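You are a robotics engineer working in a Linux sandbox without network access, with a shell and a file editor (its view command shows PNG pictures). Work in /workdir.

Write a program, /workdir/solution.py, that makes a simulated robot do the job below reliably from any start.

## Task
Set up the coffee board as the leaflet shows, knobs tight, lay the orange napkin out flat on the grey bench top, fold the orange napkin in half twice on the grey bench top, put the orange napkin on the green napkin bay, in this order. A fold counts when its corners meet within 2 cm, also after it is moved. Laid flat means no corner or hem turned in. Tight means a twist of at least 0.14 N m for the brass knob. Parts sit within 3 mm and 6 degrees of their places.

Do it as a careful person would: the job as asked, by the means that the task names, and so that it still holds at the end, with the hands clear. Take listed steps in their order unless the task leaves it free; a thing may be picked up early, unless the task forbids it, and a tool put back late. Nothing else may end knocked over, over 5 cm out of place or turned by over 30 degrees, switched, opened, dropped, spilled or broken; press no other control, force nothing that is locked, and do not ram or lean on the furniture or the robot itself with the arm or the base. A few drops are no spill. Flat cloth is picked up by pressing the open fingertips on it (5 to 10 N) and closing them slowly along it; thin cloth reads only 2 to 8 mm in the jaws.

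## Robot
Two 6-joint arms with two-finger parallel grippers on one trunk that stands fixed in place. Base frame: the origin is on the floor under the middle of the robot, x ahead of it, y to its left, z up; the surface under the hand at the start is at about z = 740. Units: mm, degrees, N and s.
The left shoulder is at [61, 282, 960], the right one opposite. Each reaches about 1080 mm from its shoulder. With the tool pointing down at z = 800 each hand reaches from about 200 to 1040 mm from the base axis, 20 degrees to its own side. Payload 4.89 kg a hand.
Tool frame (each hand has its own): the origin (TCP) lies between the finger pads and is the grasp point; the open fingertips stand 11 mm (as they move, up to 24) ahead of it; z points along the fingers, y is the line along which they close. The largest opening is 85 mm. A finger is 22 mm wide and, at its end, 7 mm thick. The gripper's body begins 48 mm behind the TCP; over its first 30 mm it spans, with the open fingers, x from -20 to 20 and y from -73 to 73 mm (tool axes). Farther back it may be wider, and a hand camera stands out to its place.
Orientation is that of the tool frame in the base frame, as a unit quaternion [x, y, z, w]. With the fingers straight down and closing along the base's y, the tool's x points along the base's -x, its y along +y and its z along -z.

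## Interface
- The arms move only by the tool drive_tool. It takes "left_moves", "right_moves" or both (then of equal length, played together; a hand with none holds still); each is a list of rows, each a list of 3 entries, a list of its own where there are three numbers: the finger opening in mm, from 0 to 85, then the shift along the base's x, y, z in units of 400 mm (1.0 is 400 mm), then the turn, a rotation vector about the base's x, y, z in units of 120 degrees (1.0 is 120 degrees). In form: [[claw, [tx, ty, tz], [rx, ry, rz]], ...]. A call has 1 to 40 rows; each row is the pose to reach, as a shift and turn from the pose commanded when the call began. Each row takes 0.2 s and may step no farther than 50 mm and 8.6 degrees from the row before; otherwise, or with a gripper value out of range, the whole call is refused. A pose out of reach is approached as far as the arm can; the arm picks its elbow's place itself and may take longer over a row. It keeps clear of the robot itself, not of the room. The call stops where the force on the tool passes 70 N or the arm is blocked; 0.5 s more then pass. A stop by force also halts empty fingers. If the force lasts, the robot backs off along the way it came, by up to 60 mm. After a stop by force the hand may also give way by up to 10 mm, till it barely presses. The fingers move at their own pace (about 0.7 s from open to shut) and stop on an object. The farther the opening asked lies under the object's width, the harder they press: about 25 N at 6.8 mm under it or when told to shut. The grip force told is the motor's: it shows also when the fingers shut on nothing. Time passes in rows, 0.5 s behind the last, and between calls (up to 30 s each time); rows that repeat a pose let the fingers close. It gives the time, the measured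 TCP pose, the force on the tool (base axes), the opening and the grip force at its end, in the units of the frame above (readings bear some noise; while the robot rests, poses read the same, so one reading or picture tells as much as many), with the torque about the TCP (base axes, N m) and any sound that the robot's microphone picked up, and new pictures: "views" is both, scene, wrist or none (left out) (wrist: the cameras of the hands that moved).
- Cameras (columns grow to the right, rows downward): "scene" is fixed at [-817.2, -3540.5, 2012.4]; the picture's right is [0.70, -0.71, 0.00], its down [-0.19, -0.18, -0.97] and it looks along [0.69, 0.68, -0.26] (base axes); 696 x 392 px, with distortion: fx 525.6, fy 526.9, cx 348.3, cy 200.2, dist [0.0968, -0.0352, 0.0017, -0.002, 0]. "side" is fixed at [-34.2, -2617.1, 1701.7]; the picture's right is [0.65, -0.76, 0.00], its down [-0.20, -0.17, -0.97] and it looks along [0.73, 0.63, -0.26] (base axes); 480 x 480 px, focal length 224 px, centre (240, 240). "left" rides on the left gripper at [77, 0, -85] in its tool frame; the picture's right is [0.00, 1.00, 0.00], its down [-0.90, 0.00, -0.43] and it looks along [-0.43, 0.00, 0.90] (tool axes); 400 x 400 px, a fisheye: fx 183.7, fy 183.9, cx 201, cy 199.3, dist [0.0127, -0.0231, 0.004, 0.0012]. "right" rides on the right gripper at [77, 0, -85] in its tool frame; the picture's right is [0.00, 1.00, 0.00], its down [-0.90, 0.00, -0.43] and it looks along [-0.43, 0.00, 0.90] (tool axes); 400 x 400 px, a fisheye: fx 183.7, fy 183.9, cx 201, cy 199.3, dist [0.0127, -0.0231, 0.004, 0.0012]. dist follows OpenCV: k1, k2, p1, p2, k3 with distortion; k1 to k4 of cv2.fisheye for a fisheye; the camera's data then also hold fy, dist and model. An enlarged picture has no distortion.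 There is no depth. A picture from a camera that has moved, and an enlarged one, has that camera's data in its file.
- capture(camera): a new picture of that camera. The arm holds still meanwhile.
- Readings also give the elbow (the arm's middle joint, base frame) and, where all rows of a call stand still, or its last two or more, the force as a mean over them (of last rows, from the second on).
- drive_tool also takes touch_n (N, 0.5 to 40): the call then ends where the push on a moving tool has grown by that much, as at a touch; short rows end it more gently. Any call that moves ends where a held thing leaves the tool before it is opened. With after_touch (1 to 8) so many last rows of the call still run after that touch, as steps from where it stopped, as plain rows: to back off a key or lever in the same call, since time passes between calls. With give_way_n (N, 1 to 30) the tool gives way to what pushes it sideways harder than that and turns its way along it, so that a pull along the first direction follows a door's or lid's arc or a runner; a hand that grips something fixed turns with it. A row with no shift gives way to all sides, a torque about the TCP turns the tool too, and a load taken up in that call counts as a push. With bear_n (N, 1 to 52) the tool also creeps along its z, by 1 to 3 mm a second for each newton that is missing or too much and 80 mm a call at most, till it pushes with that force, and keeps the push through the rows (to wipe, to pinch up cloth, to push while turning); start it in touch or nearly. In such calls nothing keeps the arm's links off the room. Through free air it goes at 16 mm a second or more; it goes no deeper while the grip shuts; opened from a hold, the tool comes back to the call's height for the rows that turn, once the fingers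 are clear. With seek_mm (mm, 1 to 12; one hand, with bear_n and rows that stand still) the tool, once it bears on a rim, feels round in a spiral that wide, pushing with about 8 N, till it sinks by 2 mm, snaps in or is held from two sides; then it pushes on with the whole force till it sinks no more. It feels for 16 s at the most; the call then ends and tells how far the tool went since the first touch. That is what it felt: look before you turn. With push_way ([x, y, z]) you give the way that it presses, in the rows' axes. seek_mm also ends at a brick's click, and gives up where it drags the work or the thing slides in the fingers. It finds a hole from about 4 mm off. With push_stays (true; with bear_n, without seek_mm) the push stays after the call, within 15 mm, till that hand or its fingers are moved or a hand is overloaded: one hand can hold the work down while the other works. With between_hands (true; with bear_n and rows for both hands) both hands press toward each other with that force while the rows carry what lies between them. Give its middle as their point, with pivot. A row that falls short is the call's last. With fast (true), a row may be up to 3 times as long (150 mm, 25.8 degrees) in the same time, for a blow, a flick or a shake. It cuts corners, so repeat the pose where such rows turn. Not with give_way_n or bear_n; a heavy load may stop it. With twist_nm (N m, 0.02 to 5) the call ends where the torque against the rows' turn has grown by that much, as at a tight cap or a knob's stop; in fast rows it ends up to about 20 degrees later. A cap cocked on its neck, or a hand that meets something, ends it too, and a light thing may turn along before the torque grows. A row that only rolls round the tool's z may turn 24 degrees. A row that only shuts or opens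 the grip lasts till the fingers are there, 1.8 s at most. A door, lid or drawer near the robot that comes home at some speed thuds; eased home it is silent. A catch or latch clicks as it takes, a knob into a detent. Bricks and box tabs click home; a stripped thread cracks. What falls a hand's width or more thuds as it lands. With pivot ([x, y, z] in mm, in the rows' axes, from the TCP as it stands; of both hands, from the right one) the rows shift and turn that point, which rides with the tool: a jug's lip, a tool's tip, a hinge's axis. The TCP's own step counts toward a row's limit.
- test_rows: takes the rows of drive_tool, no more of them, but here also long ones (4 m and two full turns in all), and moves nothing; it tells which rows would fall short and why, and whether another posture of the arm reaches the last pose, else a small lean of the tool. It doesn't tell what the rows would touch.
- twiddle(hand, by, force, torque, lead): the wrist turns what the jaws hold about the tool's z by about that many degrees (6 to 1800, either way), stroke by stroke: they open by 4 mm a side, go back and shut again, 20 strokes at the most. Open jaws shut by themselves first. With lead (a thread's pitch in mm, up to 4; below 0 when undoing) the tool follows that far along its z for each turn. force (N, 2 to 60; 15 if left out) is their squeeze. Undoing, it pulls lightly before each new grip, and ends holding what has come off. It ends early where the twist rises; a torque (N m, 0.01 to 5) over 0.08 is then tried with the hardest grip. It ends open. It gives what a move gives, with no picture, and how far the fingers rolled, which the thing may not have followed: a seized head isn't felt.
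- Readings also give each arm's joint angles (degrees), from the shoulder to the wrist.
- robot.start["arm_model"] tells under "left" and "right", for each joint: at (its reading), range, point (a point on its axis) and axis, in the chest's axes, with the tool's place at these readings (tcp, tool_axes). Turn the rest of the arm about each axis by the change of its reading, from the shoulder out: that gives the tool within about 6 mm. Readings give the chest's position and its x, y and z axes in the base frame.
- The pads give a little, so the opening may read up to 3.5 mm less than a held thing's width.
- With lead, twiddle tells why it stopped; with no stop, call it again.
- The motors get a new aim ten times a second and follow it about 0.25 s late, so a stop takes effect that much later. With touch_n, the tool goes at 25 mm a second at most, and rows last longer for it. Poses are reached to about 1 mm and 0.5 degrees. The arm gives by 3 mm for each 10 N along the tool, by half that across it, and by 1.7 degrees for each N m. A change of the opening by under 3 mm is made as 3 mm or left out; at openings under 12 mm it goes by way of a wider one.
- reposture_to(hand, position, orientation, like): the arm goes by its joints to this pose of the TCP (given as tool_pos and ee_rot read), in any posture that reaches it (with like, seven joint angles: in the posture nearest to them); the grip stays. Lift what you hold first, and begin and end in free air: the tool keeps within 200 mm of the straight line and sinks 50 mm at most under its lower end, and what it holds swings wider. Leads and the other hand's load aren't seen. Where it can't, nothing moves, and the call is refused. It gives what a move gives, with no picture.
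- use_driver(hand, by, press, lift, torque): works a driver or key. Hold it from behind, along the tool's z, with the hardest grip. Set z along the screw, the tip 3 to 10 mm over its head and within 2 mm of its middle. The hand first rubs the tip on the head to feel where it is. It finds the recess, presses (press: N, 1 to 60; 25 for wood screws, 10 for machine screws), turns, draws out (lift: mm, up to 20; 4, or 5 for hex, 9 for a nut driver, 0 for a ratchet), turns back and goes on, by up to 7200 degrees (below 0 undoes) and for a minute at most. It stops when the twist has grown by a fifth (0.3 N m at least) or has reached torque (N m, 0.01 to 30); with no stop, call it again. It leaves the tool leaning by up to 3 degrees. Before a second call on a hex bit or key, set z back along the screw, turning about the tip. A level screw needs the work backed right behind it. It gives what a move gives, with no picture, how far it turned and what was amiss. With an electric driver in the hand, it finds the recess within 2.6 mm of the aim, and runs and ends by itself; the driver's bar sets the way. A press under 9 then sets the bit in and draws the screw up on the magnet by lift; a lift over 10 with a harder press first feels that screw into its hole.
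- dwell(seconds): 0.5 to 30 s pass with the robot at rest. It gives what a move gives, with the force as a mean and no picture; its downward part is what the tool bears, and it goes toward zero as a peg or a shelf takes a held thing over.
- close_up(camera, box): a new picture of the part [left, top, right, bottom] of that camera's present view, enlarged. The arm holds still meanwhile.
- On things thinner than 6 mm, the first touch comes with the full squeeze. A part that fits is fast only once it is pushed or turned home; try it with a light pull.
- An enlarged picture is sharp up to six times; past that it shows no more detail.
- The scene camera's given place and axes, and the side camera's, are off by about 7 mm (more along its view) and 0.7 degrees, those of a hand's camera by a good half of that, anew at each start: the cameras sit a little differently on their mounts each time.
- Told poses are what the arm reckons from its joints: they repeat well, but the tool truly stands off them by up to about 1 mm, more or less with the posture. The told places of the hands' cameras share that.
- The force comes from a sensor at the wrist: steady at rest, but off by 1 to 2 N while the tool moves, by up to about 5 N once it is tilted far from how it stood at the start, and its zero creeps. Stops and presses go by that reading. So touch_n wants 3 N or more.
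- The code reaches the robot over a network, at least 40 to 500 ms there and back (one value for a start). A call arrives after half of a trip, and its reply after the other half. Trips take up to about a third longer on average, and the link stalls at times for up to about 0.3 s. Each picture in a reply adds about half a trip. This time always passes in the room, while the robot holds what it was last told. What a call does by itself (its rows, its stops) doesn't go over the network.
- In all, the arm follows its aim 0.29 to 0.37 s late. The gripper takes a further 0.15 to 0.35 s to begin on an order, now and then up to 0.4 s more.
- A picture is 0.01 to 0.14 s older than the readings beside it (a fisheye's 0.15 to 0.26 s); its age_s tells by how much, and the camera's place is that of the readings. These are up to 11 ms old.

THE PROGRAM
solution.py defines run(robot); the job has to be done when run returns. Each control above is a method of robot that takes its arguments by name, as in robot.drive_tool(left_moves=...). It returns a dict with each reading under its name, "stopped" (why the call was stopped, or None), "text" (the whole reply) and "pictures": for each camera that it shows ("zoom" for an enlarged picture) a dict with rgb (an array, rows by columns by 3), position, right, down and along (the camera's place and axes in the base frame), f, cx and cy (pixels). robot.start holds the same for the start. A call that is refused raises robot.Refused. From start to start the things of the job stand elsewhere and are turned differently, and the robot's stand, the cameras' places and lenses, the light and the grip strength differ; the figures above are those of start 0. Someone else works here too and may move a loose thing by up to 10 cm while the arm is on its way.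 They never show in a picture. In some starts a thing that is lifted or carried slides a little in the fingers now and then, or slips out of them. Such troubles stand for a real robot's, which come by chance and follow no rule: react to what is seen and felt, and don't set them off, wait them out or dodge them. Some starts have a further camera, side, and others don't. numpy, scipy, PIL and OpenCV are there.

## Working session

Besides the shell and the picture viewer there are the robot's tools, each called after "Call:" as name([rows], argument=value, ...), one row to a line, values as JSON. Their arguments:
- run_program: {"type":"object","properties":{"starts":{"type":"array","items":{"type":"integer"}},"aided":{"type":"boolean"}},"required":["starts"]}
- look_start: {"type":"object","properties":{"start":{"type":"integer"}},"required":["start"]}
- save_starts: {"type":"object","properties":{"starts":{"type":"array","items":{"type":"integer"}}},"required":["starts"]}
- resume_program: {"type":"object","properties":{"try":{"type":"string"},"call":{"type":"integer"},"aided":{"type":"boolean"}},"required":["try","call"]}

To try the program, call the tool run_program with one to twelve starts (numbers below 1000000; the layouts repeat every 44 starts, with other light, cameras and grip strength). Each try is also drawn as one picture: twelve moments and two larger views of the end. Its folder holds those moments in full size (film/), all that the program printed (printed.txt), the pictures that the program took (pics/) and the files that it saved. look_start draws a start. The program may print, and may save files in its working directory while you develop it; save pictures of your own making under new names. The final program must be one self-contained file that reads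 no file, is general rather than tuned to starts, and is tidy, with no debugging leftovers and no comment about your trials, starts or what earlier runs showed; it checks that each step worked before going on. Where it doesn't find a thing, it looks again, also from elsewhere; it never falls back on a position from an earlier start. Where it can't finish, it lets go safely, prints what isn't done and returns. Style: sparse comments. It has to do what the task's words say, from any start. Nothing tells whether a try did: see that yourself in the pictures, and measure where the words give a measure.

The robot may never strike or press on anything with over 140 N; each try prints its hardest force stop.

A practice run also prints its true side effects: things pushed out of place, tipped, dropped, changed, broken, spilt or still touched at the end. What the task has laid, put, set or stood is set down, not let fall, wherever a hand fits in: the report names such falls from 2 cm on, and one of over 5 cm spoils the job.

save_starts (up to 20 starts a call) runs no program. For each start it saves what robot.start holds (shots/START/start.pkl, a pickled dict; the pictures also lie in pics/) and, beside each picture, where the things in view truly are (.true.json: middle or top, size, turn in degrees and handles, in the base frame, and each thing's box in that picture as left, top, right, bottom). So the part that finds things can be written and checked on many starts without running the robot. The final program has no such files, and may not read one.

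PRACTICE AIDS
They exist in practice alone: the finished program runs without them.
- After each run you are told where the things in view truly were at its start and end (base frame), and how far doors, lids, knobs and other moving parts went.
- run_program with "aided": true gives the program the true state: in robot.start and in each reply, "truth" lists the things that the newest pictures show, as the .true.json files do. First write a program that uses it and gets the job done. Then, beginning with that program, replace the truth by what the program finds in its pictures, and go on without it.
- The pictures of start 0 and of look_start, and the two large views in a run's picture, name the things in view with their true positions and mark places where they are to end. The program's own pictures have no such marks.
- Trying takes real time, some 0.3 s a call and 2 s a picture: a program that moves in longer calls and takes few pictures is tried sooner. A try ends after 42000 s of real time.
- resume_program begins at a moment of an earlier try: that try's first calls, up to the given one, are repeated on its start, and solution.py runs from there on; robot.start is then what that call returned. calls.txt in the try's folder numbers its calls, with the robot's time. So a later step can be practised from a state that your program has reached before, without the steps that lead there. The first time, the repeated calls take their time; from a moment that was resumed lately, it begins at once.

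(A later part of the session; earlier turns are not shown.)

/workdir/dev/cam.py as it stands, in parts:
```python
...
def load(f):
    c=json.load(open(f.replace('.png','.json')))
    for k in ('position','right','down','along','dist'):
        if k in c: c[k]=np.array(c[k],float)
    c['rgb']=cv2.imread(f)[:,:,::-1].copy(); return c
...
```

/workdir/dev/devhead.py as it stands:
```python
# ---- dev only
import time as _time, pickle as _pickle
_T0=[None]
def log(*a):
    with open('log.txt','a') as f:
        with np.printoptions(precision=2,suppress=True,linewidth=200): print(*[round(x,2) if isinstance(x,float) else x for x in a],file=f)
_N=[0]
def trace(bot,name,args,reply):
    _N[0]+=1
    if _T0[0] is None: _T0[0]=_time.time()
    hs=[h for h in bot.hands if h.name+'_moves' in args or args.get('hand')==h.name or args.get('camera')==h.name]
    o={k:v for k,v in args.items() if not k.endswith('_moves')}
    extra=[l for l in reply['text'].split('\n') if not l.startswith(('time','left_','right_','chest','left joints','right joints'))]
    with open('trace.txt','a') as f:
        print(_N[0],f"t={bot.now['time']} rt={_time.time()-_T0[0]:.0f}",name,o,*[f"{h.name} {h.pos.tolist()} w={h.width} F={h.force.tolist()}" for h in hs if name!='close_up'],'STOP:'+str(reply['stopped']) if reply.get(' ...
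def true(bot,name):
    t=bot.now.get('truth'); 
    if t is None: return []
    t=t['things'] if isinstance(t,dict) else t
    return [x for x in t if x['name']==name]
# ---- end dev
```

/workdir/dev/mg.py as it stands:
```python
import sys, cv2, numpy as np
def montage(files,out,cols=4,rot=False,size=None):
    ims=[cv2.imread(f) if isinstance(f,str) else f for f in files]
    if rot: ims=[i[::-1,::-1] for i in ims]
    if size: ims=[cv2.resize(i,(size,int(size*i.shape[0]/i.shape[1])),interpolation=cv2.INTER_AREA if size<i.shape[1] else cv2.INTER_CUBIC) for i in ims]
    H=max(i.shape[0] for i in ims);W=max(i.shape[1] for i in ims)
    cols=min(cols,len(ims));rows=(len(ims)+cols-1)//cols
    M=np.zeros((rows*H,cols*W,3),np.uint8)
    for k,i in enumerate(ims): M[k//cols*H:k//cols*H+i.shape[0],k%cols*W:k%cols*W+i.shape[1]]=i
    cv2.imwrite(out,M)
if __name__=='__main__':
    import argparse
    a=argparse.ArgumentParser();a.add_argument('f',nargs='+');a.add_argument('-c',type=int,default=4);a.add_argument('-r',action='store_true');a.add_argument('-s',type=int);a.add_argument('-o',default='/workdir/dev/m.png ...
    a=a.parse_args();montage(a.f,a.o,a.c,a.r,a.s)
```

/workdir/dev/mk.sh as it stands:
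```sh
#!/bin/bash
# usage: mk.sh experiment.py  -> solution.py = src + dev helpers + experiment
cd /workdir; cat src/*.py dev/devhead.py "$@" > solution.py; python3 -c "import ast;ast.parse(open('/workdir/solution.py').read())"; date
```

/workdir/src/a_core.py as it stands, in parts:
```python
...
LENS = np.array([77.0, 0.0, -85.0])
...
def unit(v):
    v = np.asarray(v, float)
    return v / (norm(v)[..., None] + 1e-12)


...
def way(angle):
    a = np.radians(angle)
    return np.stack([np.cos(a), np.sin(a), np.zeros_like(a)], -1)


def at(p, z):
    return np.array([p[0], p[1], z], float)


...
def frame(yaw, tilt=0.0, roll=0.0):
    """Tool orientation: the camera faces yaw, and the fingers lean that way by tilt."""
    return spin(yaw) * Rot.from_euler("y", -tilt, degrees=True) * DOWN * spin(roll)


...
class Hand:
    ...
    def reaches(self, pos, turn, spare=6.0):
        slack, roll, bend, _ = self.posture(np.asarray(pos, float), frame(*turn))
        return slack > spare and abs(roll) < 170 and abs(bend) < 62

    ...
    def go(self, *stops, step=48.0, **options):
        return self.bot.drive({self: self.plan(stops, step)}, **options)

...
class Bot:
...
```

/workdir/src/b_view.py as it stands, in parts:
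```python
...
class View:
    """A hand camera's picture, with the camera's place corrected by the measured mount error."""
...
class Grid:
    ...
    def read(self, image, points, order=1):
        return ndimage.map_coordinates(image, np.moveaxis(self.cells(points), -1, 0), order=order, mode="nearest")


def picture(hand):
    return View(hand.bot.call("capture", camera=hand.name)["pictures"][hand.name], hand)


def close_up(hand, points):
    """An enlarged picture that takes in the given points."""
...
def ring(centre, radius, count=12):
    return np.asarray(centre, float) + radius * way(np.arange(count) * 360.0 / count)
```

```bash
cd /workdir && python3 dev/mg.py runs/004_start0/pics/00[2-7]_zoom.png -c 3 -r -s 500; cat runs/004_start0/solution.py | tail -30; for f in runs/004_start0/pics/00[2-8]_zoom.json; do cat $f; echo; done | head -20; ls pics | head
```

```text
import numpy as np, cv2, pickle
from scipy.spatial.transform import Rotation as Rot
DOWN=Rot.from_quat([0,1,0,0])
def ori(yaw=0,pitch=0): return Rot.from_euler('z',yaw,degrees=True)*Rot.from_euler('y',-pitch,degrees=True)*DOWN
class B:
    def __init__(s,r): s.r=r; s.last=r.start; s.g={'left':85,'right':85}
    def pose(s,h): return np.array(s.last[h+'_tool_pos']),Rot.from_quat(s.last[h+'_ee_rot'])
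    def go(s,h,p,R,g=None,step=45,**k):
        p0,R0=s.pose(h); d=np.array(p)-p0; w=(R*R0.inv()).as_rotvec(degrees=True)
        if g is not None: s.g[h]=g
        n=int(max(1,np.ceil(np.linalg.norm(d)/step),np.ceil(np.linalg.norm(w)/8)))
        rows=[[s.g[h],list(d*i/n/400),list(w*i/n/120)] for i in range(1,n+1)]
        s.last=s.r.drive_tool(**{h+'_moves':rows},**k); return s.last
def run(robot):
    b=B(robot)
    r=b.go('left',[800,200,980],ori(0,30),views='wrist')
    print(r['text']); print(r.keys())
    for box in ([60,60,340,340],[100,100,200,200],[200,100,300,200],[100,200,200,300],[200,200,300,300],[150,150,250,200],[180,180,200,200]):
        z=robot.close_up(camera='left',box=box)
        print(z['text']); print({k:(v if k!='rgb' else v.shape) for k,v in z['pictures']['zoom'].items()})
{"position": [691.2, 199.4, 1014.5], "right": [0.0003, 1.0, -0.0049], "down": [0.5658, 0.0039, 0.8245], "along": [0.8245, -0.0029, -0.5658], "f": 148.1, "cx": 202.5, "cy": 197.9, "age_s": 0.227}
{"position": [691.1, 199.5, 1014.4], "right": [0.0004, 1.0, -0.0052], "down": [0.5653, 0.004, 0.8248], "along": [0.8248, -0.0032, -0.5653], "f": 582.3, "cx": 402.9, "cy": 396.5, "age_s": 0.234}
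{"position": [691.1, 199.6, 1014.4], "right": [0.0002, 1.0, -0.0053], "down": [0.5652, 0.0042, 0.8249], "along": [0.8249, -0.0032, -0.5652], "f": 587.5, "cx": 3.4, "cy": 397.2, "age_s": 0.211}
{"position": [691.1, 199.5, 1014.5], "right": [-0.0, 1.0, -0.0054], "down": [0.5651, 0.0044, 0.825], "along": [0.825, -0.003, -0.565], "f": 580.1, "cx": 402.9, "cy": -2.1, "age_s": 0.208}
{"position": [691.2, 199.4, 1014.5], "right": [-0.0, 1.0, -0.0053], "down": [0.5651, 0.0044, 0.825], "along": [0.825, -0.003, -0.5651], "f": 584.6, "cx": 3.6, "cy": -2.6, "age_s": 0.228}
{"position": [691.1, 199.4, 1014.5], "right": [-0.0, 1.0, -0.0053], "down": [0.5652, 0.0043, 0.8249], "along": [0.8249, -0.003, -0.5652], "f": 700.6, "cx": 204.1, "cy": 297.0, "age_s": 0.221}
{"position": [691.1, 199.4, 1014.5], "right": [-0.0, 1.0, -0.0052], "down": [0.5652, 0.0043, 0.8249], "along": [0.8249, -0.003, -0.5652], "f": 1492.2, "cx": 289.8, "cy": 275.8, "age_s": 0.218}
```

View /workdir/dev/m.png

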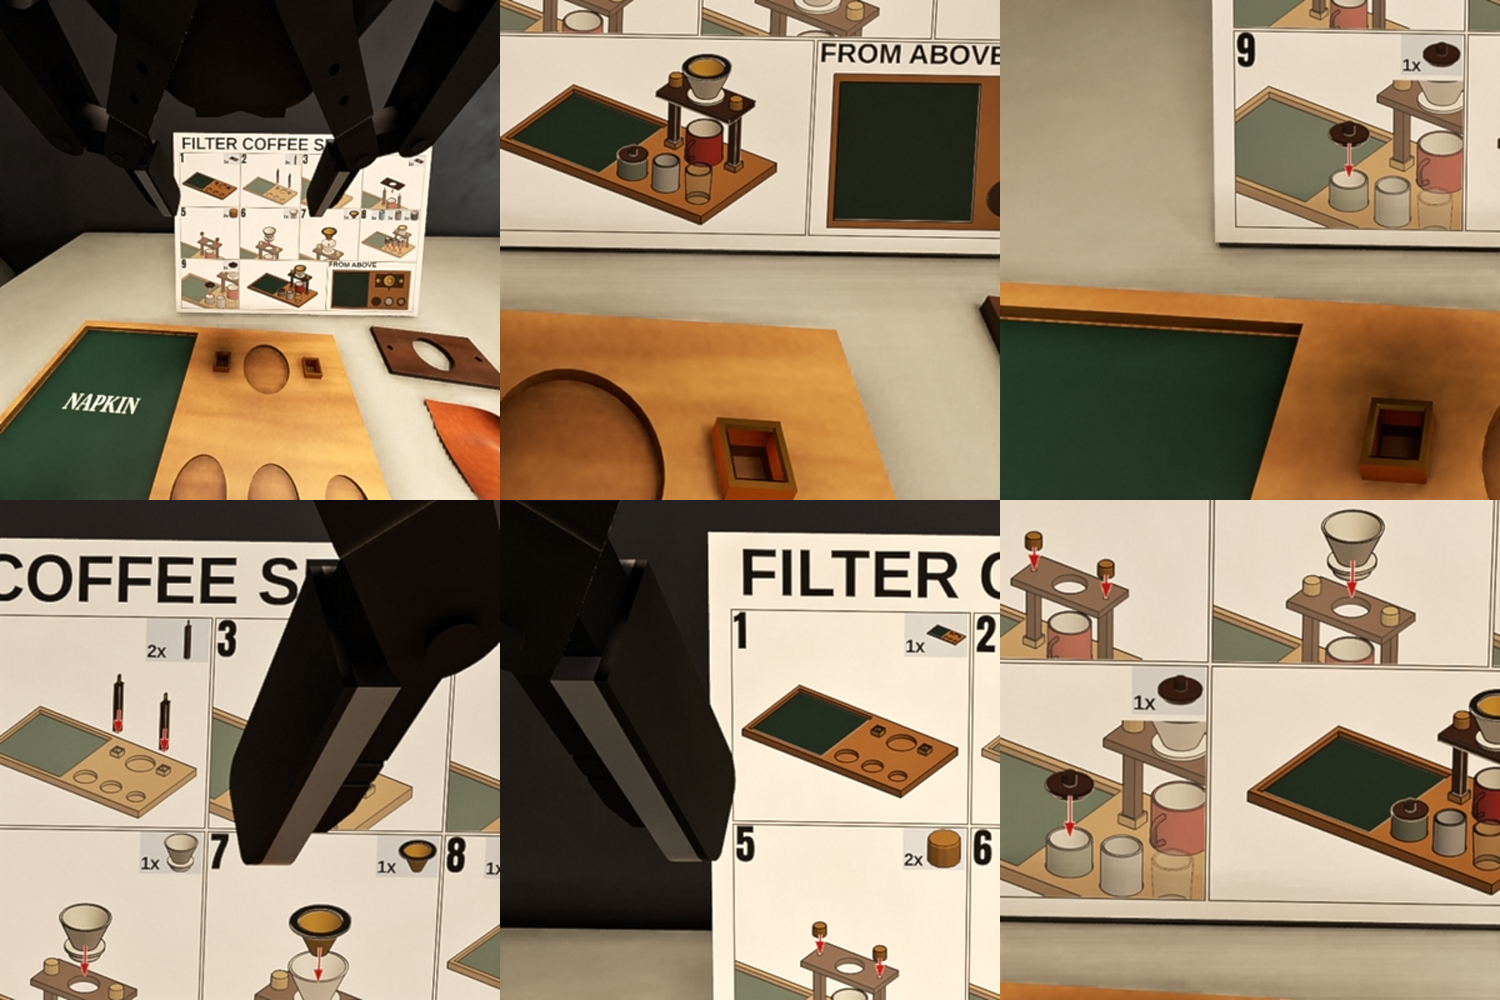

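```bash
cd /workdir && cat > dev/g1.py <<'EOF'
import json
AX=unit([-0.43,0,0.90])
def aim(target,dist,yaw,tilt=0):
    R=frame(yaw,tilt); return np.asarray(target,float)-R.apply(LENS+AX*dist)
def hover(h,p,turn):
    r=h.go((p,turn),(None,),(None,))
    if r['stopped']: log('stop',r['stopped'])
K=[0]
def keep(tag,v):
    K[0]+=1
    _pickle.dump(dict(tag=tag,hand=v.hand.name,data={k:x for k,x in v.data.items()},tool=(v.tool[0],v.tool[1].as_quat(),v.tool[2])),open(f'v{K[0]:03d}_{tag}.pkl','wb'))
def run(robot):
    b=Bot(robot); L,R=b.hands
    T=robot.start['truth']; T=T['things'] if isinstance(T,dict) else T
    B=true(b,'coffee board')[0]; c=np.array(B['centre']); u=way(B['yaw']); c=at(c+u*97,758)
    things=[t for t in T if 'centre' in t and t['name'] not in('orange napkin','coffee board','leaflet')]
    json.dump(T,open('truth.json','w'))
    R.go(([600,-350,1050],(0,0)))
    for h in (L,R):
        for yaw,d in ((0,300),(80,260),(-80,260),(150*-h.side,280),(0,200)):
            p=at(c,758+d-85)+way(yaw)*10
            if h is R and not h.reaches(p,(yaw,0)):
                for k in range(30):
                    p=p+unit(at(h.base-p,0))*10
                    if h.reaches(p,(yaw,0)): break
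            if not h.reaches(p,(yaw,0)): log('skip',h.name,yaw); continue
            hover(h,p,(yaw,0))
            keep('board',close_up(h,ring(c,125)))
            if d==200:
                for s in (-55,55): keep('socket',close_up(h,ring(c+u*s+way(B['yaw']+90)*42,28)))
                for s in (-55,55): keep('front',close_up(h,ring(c+u*s-way(B['yaw']+90)*50,60)))
            if d==300: keep('whole',picture(h))
        if h is L:
            hover(L,[760,c[1]-20,1000],(0,20))
            keep('leafwide',picture(L))
            for s in(-90,70):
                for z in (820,920): keep('leaf',close_up(L,[[c[0]+220,c[1]-60+s+a,z+e] for a in(-100,100) for e in(-60,60)]))
        for t in things:
            q=np.array(t['centre'])
            if (h is L)!=(q[1]>-20 and t['name'] not in ('stand bridge','stand post','brass knob')): continue
            z=t['foot_top_z'][1]; rad=max(t['size'][:2])/2+8
            for yaw,tilt,dist in((0,0,260),(60*h.side*-1,30,330)):
                p=aim(q,dist,yaw,tilt); p[2]=max(p[2],930 if h is R else 850)
                if not h.reaches(p,(yaw,tilt)): log('skip',t['name'],yaw); continue
                hover(h,p,(yaw,tilt))
                keep(t['name'].split()[-1],close_up(h,np.r_[ring(at(q,740),rad),ring(at(q,z),rad)]))
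        h.go(([600,450*h.side,1050],(0,0)))
EOF
dev/mk.sh dev/g1.py
```

```text
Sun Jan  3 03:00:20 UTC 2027
```

Call:
run_program(starts=[0,1,3,5], aided=true)

```text
start 0: the program ran to its end; ended at 128 s after 88 calls; force stops 0; side effects: none; picture: runs/011_start0/film.png
truly, at the start (base frame, mm): coffee board middle [759.0, 265.0, 753.0], turned -93.0 degrees; stand bridge middle [826.0, -71.0, 745.0], turned -98.0 degrees; coffee dripper middle [536.0, 181.0, 771.0], turned 98.0 degrees; stand post middle [753.0, -211.0, 811.0], turned -98.0 degrees; stand post middle [744.0, -266.0, 811.0], turned -98.0 degrees; mesh filter middle [588.0, 301.0, 762.0], turned -90.0 degrees; enamel mug middle [656.0, 616.0, 770.0], turned 142.0 degrees; sugar pot middle [586.0, 404.0, 760.0], turned -62.0 degrees; milk pot middle [557.0, 95.0, 767.0], turned 105.0 degrees; small water glass middle [548.0, 21.0, 771.0], turned 79.0 degrees; sugar pot lid middle [559.0, 484.0, 752.0], turned -28.0 degrees; brass knob middle [649.0, -250.0, 748.0], turned -103.0 degrees; brass knob middle [765.0, -371.0, 748.0], turned -37.0 degrees; orange napkin middle [670.0, -99.0, 757.0], its own corners [[773.0, -19.0, 746.0], [762.0, -67.0, 742.0], [583.0, -179.0, 741.0], [547.0, -65.0, 741.0]], 35% lying open; grey bench top top [830.0, 50.0, 740.0], turned -90.0 degrees; green napkin bay top [764.0, 363.0, 748.0], turned -93.0 degrees
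truly, at the end (base frame, mm): coffee board middle [759.0, 265.0, 753.0], turned -93.0 degrees; stand bridge middle [826.0, -71.0, 745.0], turned -98.0 degrees; coffee dripper middle [536.0, 181.0, 771.0], turned 98.0 degrees; stand post middle [753.0, -211.0, 811.0], turned -98.0 degrees; stand post middle [744.0, -266.0, 811.0], turned -98.0 degrees; mesh filter middle [588.0, 301.0, 762.0], turned -90.0 degrees; enamel mug middle [656.0, 616.0, 770.0], turned 142.0 degrees; sugar pot middle [586.0, 404.0, 760.0], turned -62.0 degrees; milk pot middle [557.0, 95.0, 767.0], turned 105.0 degrees; small water glass middle [548.0, 21.0, 771.0], turned 79.0 degrees; sugar pot lid middle [559.0, 484.0, 752.0], turned -28.0 degrees; brass knob middle [649.0, -250.0, 748.0], turned -103.0 degrees; brass knob middle [765.0, -371.0, 748.0], turned -37.0 degrees; orange napkin middle [670.0, -99.0, 757.0], its own corners [[773.0, -19.0, 746.0], [762.0, -67.0, 742.0], [583.0, -179.0, 741.0], [547.0, -65.0, 741.0]], 35% lying open; grey bench top top [830.0, 50.0, 740.0], turned -90.0 degrees; green napkin bay top [764.0, 363.0, 748.0], turned -93.0 degrees

start 1: the program ran to its end; ended at 130 s after 86 calls; force stops 0; side effects: none; picture: runs/011_start1/film.png
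truly, at the start (base frame, mm): coffee board middle [694.0, 332.0, 753.0], turned -86.0 degrees; stand bridge middle [686.0, -286.0, 745.0], turned 19.0 degrees; coffee dripper middle [508.0, 247.0, 771.0], turned -100.0 degrees; stand post middle [770.0, -87.0, 811.0], turned -104.0 degrees; stand post middle [757.0, -141.0, 811.0], turned -104.0 degrees; mesh filter middle [500.0, 352.0, 762.0], turned -102.0 degrees; enamel mug middle [515.0, 486.0, 770.0], turned -109.0 degrees; sugar pot middle [495.0, 624.0, 760.0], turned 174.0 degrees; milk pot middle [525.0, 135.0, 767.0], turned 3.0 degrees; small water glass middle [756.0, 55.0, 771.0], turned 32.0 degrees; sugar pot lid middle [685.0, 621.0, 752.0], turned 83.0 degrees; brass knob middle [822.0, -199.0, 748.0], turned 177.0 degrees; brass knob middle [948.0, 24.0, 748.0], turned -148.0 degrees; orange napkin middle [600.0, -52.0, 753.0], its own corners [[681.0, 57.0, 741.0], [687.0, -26.0, 741.0], [493.0, -102.0, 761.0], [592.0, -58.0, 750.0]], 31% lying open; grey bench top top [780.0, 150.0, 740.0], turned -90.0 degrees; green napkin bay top [687.0, 430.0, 748.0], turned -86.0 degrees
truly, at the end (base frame, mm): coffee board middle [694.0, 332.0, 753.0], turned -86.0 degrees; stand bridge middle [686.0, -286.0, 745.0], turned 19.0 degrees; coffee dripper middle [508.0, 247.0, 771.0], turned -100.0 degrees; stand post middle [770.0, -87.0, 811.0], turned -104.0 degrees; stand post middle [757.0, -141.0, 811.0], turned -104.0 degrees; mesh filter middle [500.0, 352.0, 762.0], turned -102.0 degrees; enamel mug middle [515.0, 486.0, 770.0], turned -109.0 degrees; sugar pot middle [495.0, 624.0, 760.0], turned 174.0 degrees; milk pot middle [525.0, 135.0, 767.0], turned 3.0 degrees; small water glass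 middle [756.0, 55.0, 771.0], turned 32.0 degrees; sugar pot lid middle [685.0, 621.0, 752.0], turned 83.0 degrees; brass knob middle [822.0, -199.0, 748.0], turned 177.0 degrees; brass knob middle [948.0, 24.0, 748.0], turned -148.0 degrees; orange napkin middle [600.0, -52.0, 753.0], its own corners [[681.0, 57.0, 741.0], [687.0, -26.0, 741.0], [493.0, -102.0, 761.0], [592.0, -58.0, 750.0]], 31% lying open; grey bench top top [780.0, 150.0, 740.0], turned -90.0 degrees; green napkin bay top [687.0, 430.0, 748.0], turned -86.0 degrees

start 3: the program ran to its end; ended at 141 s after 88 calls; force stops 0; side effects: none; picture: runs/011_start3/film.png
truly, at the start (base frame, mm): coffee board middle [706.0, 348.0, 753.0], turned -92.0 degrees; stand bridge middle [756.0, 41.0, 745.0], turned -104.0 degrees; coffee dripper middle [520.0, 282.0, 771.0], turned 93.0 degrees; stand post middle [680.0, -117.0, 811.0], turned -75.0 degrees; stand post middle [694.0, -171.0, 811.0], turned -75.0 degrees; mesh filter middle [508.0, 379.0, 762.0], turned -94.0 degrees; enamel mug middle [493.0, 477.0, 770.0], turned -103.0 degrees; sugar pot middle [660.0, 608.0, 760.0], turned -85.0 degrees; milk pot middle [517.0, 180.0, 767.0], turned -136.0 degrees; small water glass middle [473.0, -4.0, 771.0], turned -165.0 degrees; sugar pot lid middle [559.0, 703.0, 752.0], turned -52.0 degrees; brass knob middle [771.0, -146.0, 748.0], turned -51.0 degrees; brass knob middle [866.0, -326.0, 748.0], turned 168.0 degrees; orange napkin middle [613.0, -6.0, 757.0], its own corners [[687.0, 113.0, 742.0], [696.0, 36.0, 741.0], [516.0, -89.0, 741.0], [591.0, 20.0, 774.0]], 30% lying open; grey bench top top [780.0, 150.0, 740.0], turned -90.0 degrees; green napkin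 bay top [709.0, 446.0, 748.0], turned -92.0 degrees
truly, at the end (base frame, mm): coffee board middle [706.0, 348.0, 753.0], turned -92.0 degrees; stand bridge middle [756.0, 41.0, 745.0], turned -104.0 degrees; coffee dripper middle [520.0, 282.0, 771.0], turned 93.0 degrees; stand post middle [680.0, -117.0, 811.0], turned -75.0 degrees; stand post middle [694.0, -171.0, 811.0], turned -75.0 degrees; mesh filter middle [508.0, 379.0, 762.0], turned -94.0 degrees; enamel mug middle [493.0, 477.0, 770.0], turned -103.0 degrees; sugar pot middle [660.0, 608.0, 760.0], turned -85.0 degrees; milk pot middle [517.0, 180.0, 767.0], turned -136.0 degrees; small water glass middle [473.0, -4.0, 771.0], turned -165.0 degrees; sugar pot lid middle [559.0, 703.0, 752.0], turned -52.0 degrees; brass knob middle [771.0, -146.0, 748.0], turned -51.0 degrees; brass knob middle [866.0, -326.0, 748.0], turned 168.0 degrees; orange napkin middle [613.0, -6.0, 757.0], its own corners [[687.0, 113.0, 742.0], [696.0, 36.0, 741.0], [516.0, -89.0, 741.0], [591.0, 20.0, 774.0]], 30% lying open; grey bench top top [780.0, 150.0, 740.0], turned -90.0 degrees; green napkin bay top [709.0, 446.0, 748.0], turned -92.0 degrees

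start 5: the program ran to its end; ended at 158 s after 88 calls; force stops 0; side effects: none; picture: runs/011_start5/film.png
truly, at the start (base frame, mm): coffee board middle [752.0, 283.0, 753.0], turned -92.0 degrees; stand bridge middle [804.0, -8.0, 745.0], turned -81.0 degrees; coffee dripper middle [578.0, 182.0, 771.0], turned 33.0 degrees; stand post middle [787.0, -184.0, 811.0], turned -124.0 degrees; stand post middle [756.0, -230.0, 811.0], turned -124.0 degrees; mesh filter middle [574.0, 314.0, 762.0], turned -91.0 degrees; enamel mug middle [663.0, 652.0, 770.0], turned 26.0 degrees; sugar pot middle [598.0, 462.0, 760.0], turned -53.0 degrees; milk pot middle [542.0, 87.0, 767.0], turned -68.0 degrees; small water glass middle [515.0, -66.0, 771.0], turned 98.0 degrees; sugar pot lid middle [783.0, 535.0, 752.0], turned -90.0 degrees; brass knob middle [867.0, -286.0, 748.0], turned -103.0 degrees; brass knob middle [887.0, -158.0, 748.0], turned 85.0 degrees; orange napkin middle [662.0, -117.0, 757.0], its own corners [[757.0, -33.0, 741.0], [750.0, -96.0, 743.0], [578.0, -177.0, 741.0], [554.0, -74.0, 741.0]], 35% lying open; grey bench top top [830.0, 100.0, 740.0], turned -90.0 degrees; green napkin bay top [754.0, 381.0, 748.0], turned -92.0 degrees
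truly, at the end (base frame, mm): coffee board middle [752.0, 283.0, 753.0], turned -92.0 degrees; stand bridge middle [804.0, -8.0, 745.0], turned -81.0 degrees; coffee dripper middle [578.0, 182.0, 771.0], turned 33.0 degrees; stand post middle [787.0, -184.0, 811.0], turned -124.0 degrees; stand post middle [756.0, -230.0, 811.0], turned -124.0 degrees; mesh filter middle [574.0, 314.0, 762.0], turned -91.0 degrees; enamel mug middle [663.0, 652.0, 770.0], turned 26.0 degrees; sugar pot middle [598.0, 462.0, 760.0], turned -53.0 degrees; milk pot middle [542.0, 87.0, 767.0], turned -68.0 degrees; small water glass middle [515.0, -66.0, 771.0], turned 98.0 degrees; sugar pot lid middle [783.0, 535.0, 752.0], turned -90.0 degrees; brass knob middle [867.0, -286.0, 748.0], turned -103.0 degrees; brass knob middle [887.0, -158.0, 748.0], turned 85.0 degrees; orange napkin middle [662.0, -117.0, 757.0], its own corners [[757.0, -33.0, 741.0], [750.0, -96.0, 743.0], [578.0, -177.0, 741.0], [554.0, -74.0, 741.0]], 35% lying open; grey bench top top [830.0, 100.0, 740.0], turned -90.0 degrees; green napkin bay top [754.0, 381.0, 748.0], turned -92.0 degrees
```

```bash
cd /workdir && cat > dev/lib.py <<'EOF'
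import sys,glob,pickle,json,os
exec(''.join(open(f).read() for f in sorted(glob.glob('/workdir/src/*.py'))))
def trace(*a): pass
def log(*a): print(*a)
np.set_printoptions(precision=2,suppress=True,linewidth=200)
class FH:
    def __init__(s,name): s.name=name; s.mount=np.zeros(6); s.side=1 if name=='left' else -1
def views(d,pat='*'):
    H={n:FH(n) for n in('left','right')}; out=[]
    for f in sorted(glob.glob(f'{d}/v[0-9][0-9][0-9]_{pat}.pkl')):
        r=pickle.load(open(f,'rb')); h=H[r['hand']]; h.pos,h.rot,h.width=r['tool'][0],Rot.from_quat(r['tool'][1]),r['tool'][2]
        v=View(r['data'],h); v.tag=r['tag']; v.file=f; v.extra=r.get('extra'); out.append(v)
    return out
def bgr(v,s=1):
    im=np.clip(v.rgb,0,255).astype(np.uint8)[:,:,::-1].copy()
    return cv2.resize(im,None,fx=s,fy=s,interpolation=cv2.INTER_CUBIC) if s!=1 else im
sys.path.insert(0,'/workdir/dev')
from mg import montage
def show(ims,cols=4,out='/workdir/dev/m.png',rot=False,size=None): montage(ims,out,cols,rot,size)
EOF
cat runs/011_start*/log.txt; ls runs/011_start0 | tr '\n' ' '; python3 -c "
exec(open('dev/lib.py').read())
V=[v for v in views('runs/011_start0') if v.tag not in('board','socket','front','whole','leafwide','leaf')]
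show([bgr(v) for v in V],6,rot=True,size=330)"
```

```text
skip brass knob 0
calls.txt film film.png pics printed.txt solution.py trace.txt truth.json v001_board.pkl v002_whole.pkl v003_board.pkl v004_board.pkl v005_board.pkl v006_board.pkl v007_socket.pkl v008_socket.pkl v009_front.pkl v010_front.pkl v011_leafwide.pkl v012_leaf.pkl v013_leaf.pkl v014_leaf.pkl v015_leaf.pkl v016_dripper.pkl v017_dripper.pkl v018_filter.pkl v019_filter.pkl v020_mug.pkl v021_mug.pkl v022_pot.pkl v023_pot.pkl v024_pot.pkl v025_pot.pkl v026_glass.pkl v027_glass.pkl v028_lid.pkl v029_lid.pkl v030_board.pkl v031_whole.pkl v032_board.pkl v033_board.pkl v034_board.pkl v035_board.pkl v036_socket.pkl v037_socket.pkl v038_front.pkl v039_front.pkl v040_bridge.pkl v041_bridge.pkl v042_post.pkl v043_post.pkl v044_post.pkl v045_post.pkl v046_knob.pkl v047_knob.pkl v048_knob.pkl v049_knob.pkl 
```

View /workdir/dev/m.png

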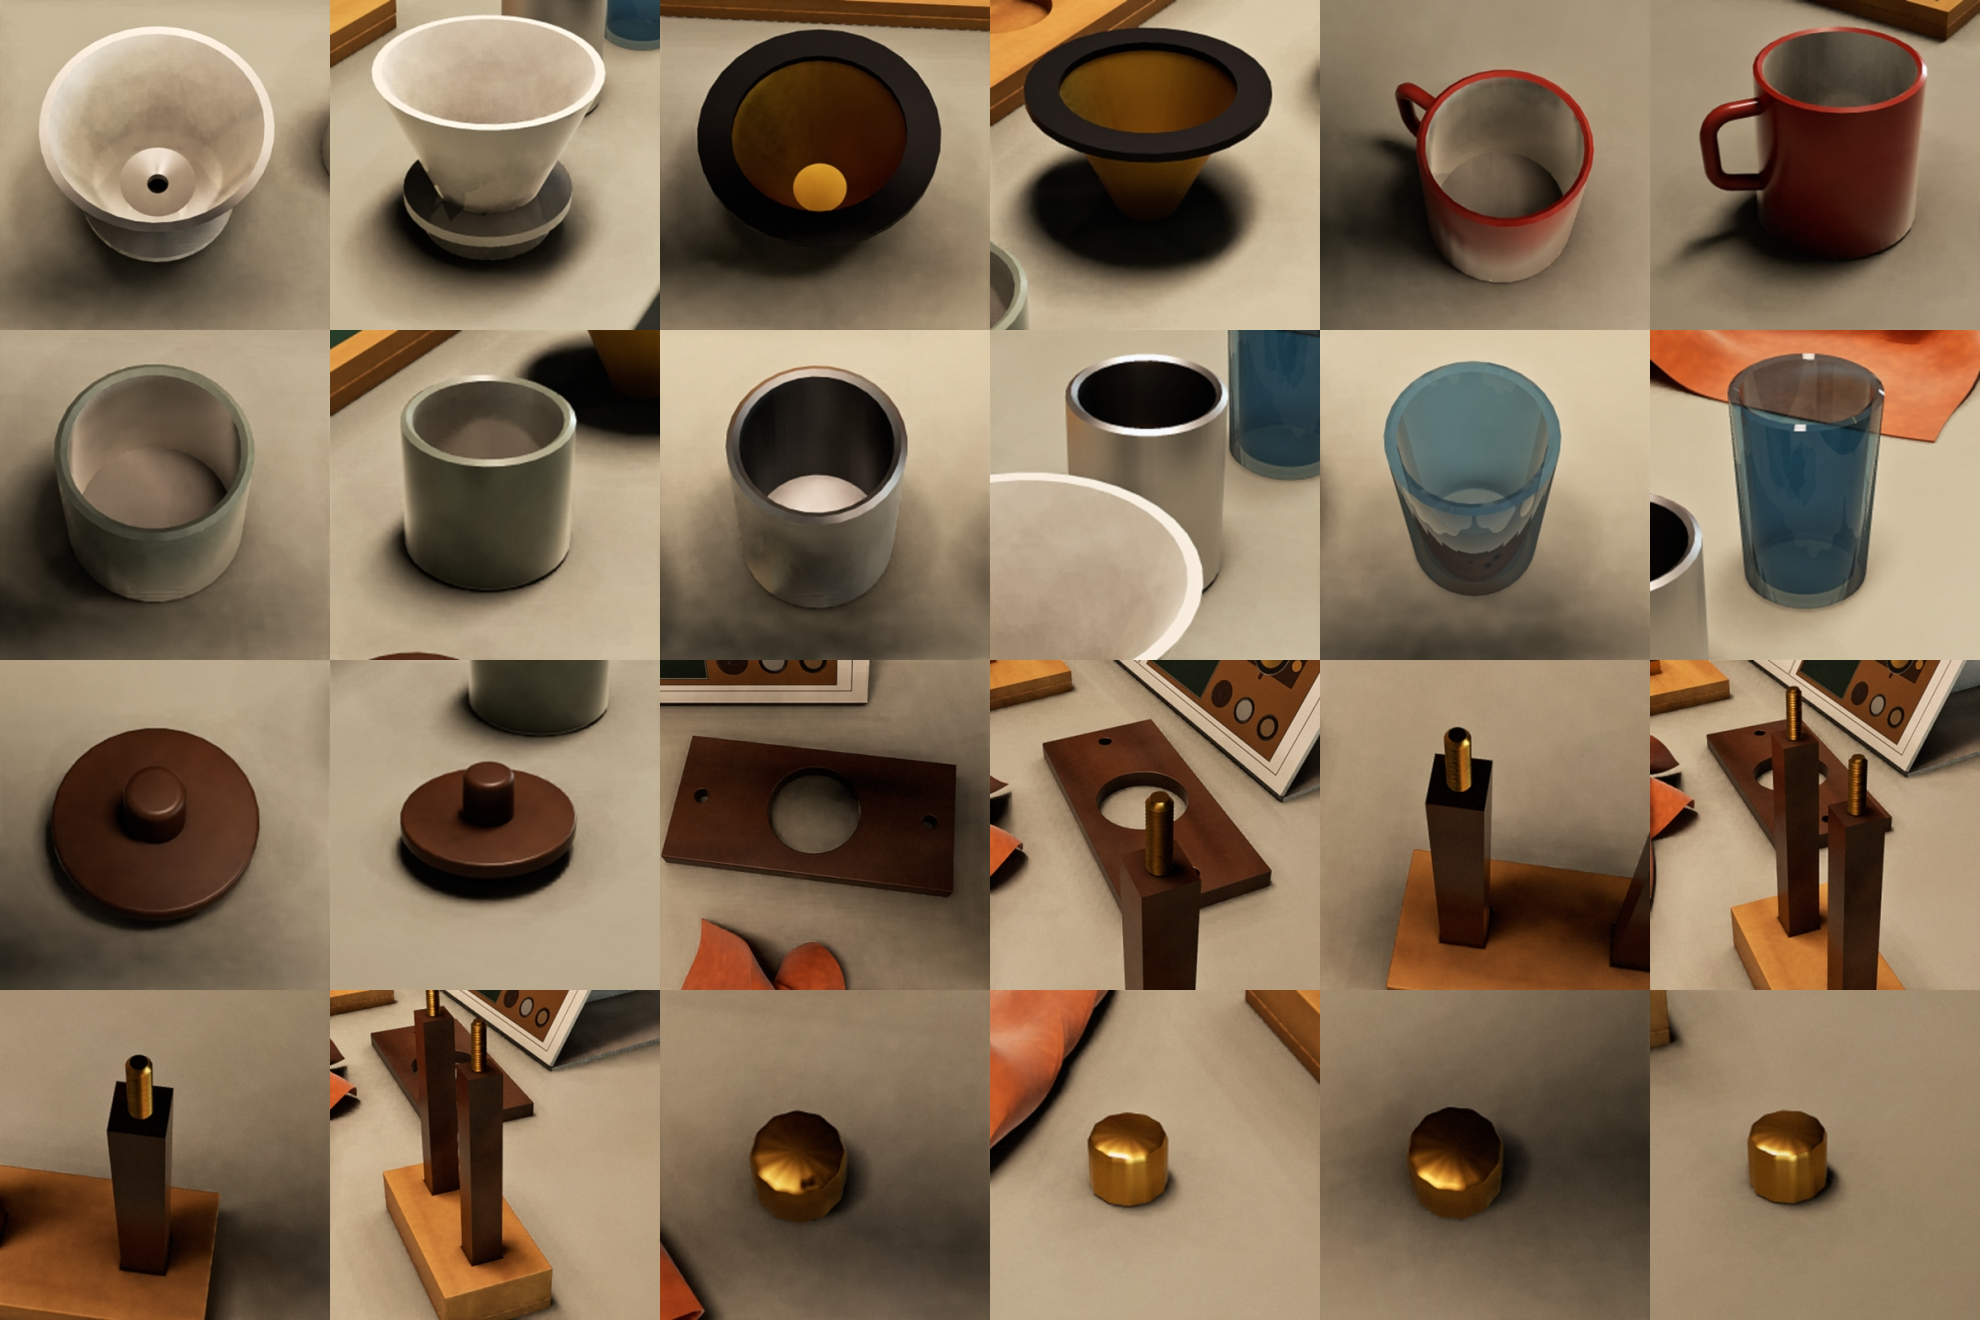

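```bash
cd /workdir && python3 -c "
exec(open('dev/lib.py').read())
V=views('runs/011_start1')[:10]
show([bgr(v) for v in V if v.tag!='whole'],3,rot=True,size=600)
V=sum([views('runs/011_start%d'%k,'leaf') for k in (1,3,5)],[])
show([bgr(v) for v in V],4,rot=True,size=450,out='dev/m2.png')
"
```

```text
(no output)
```

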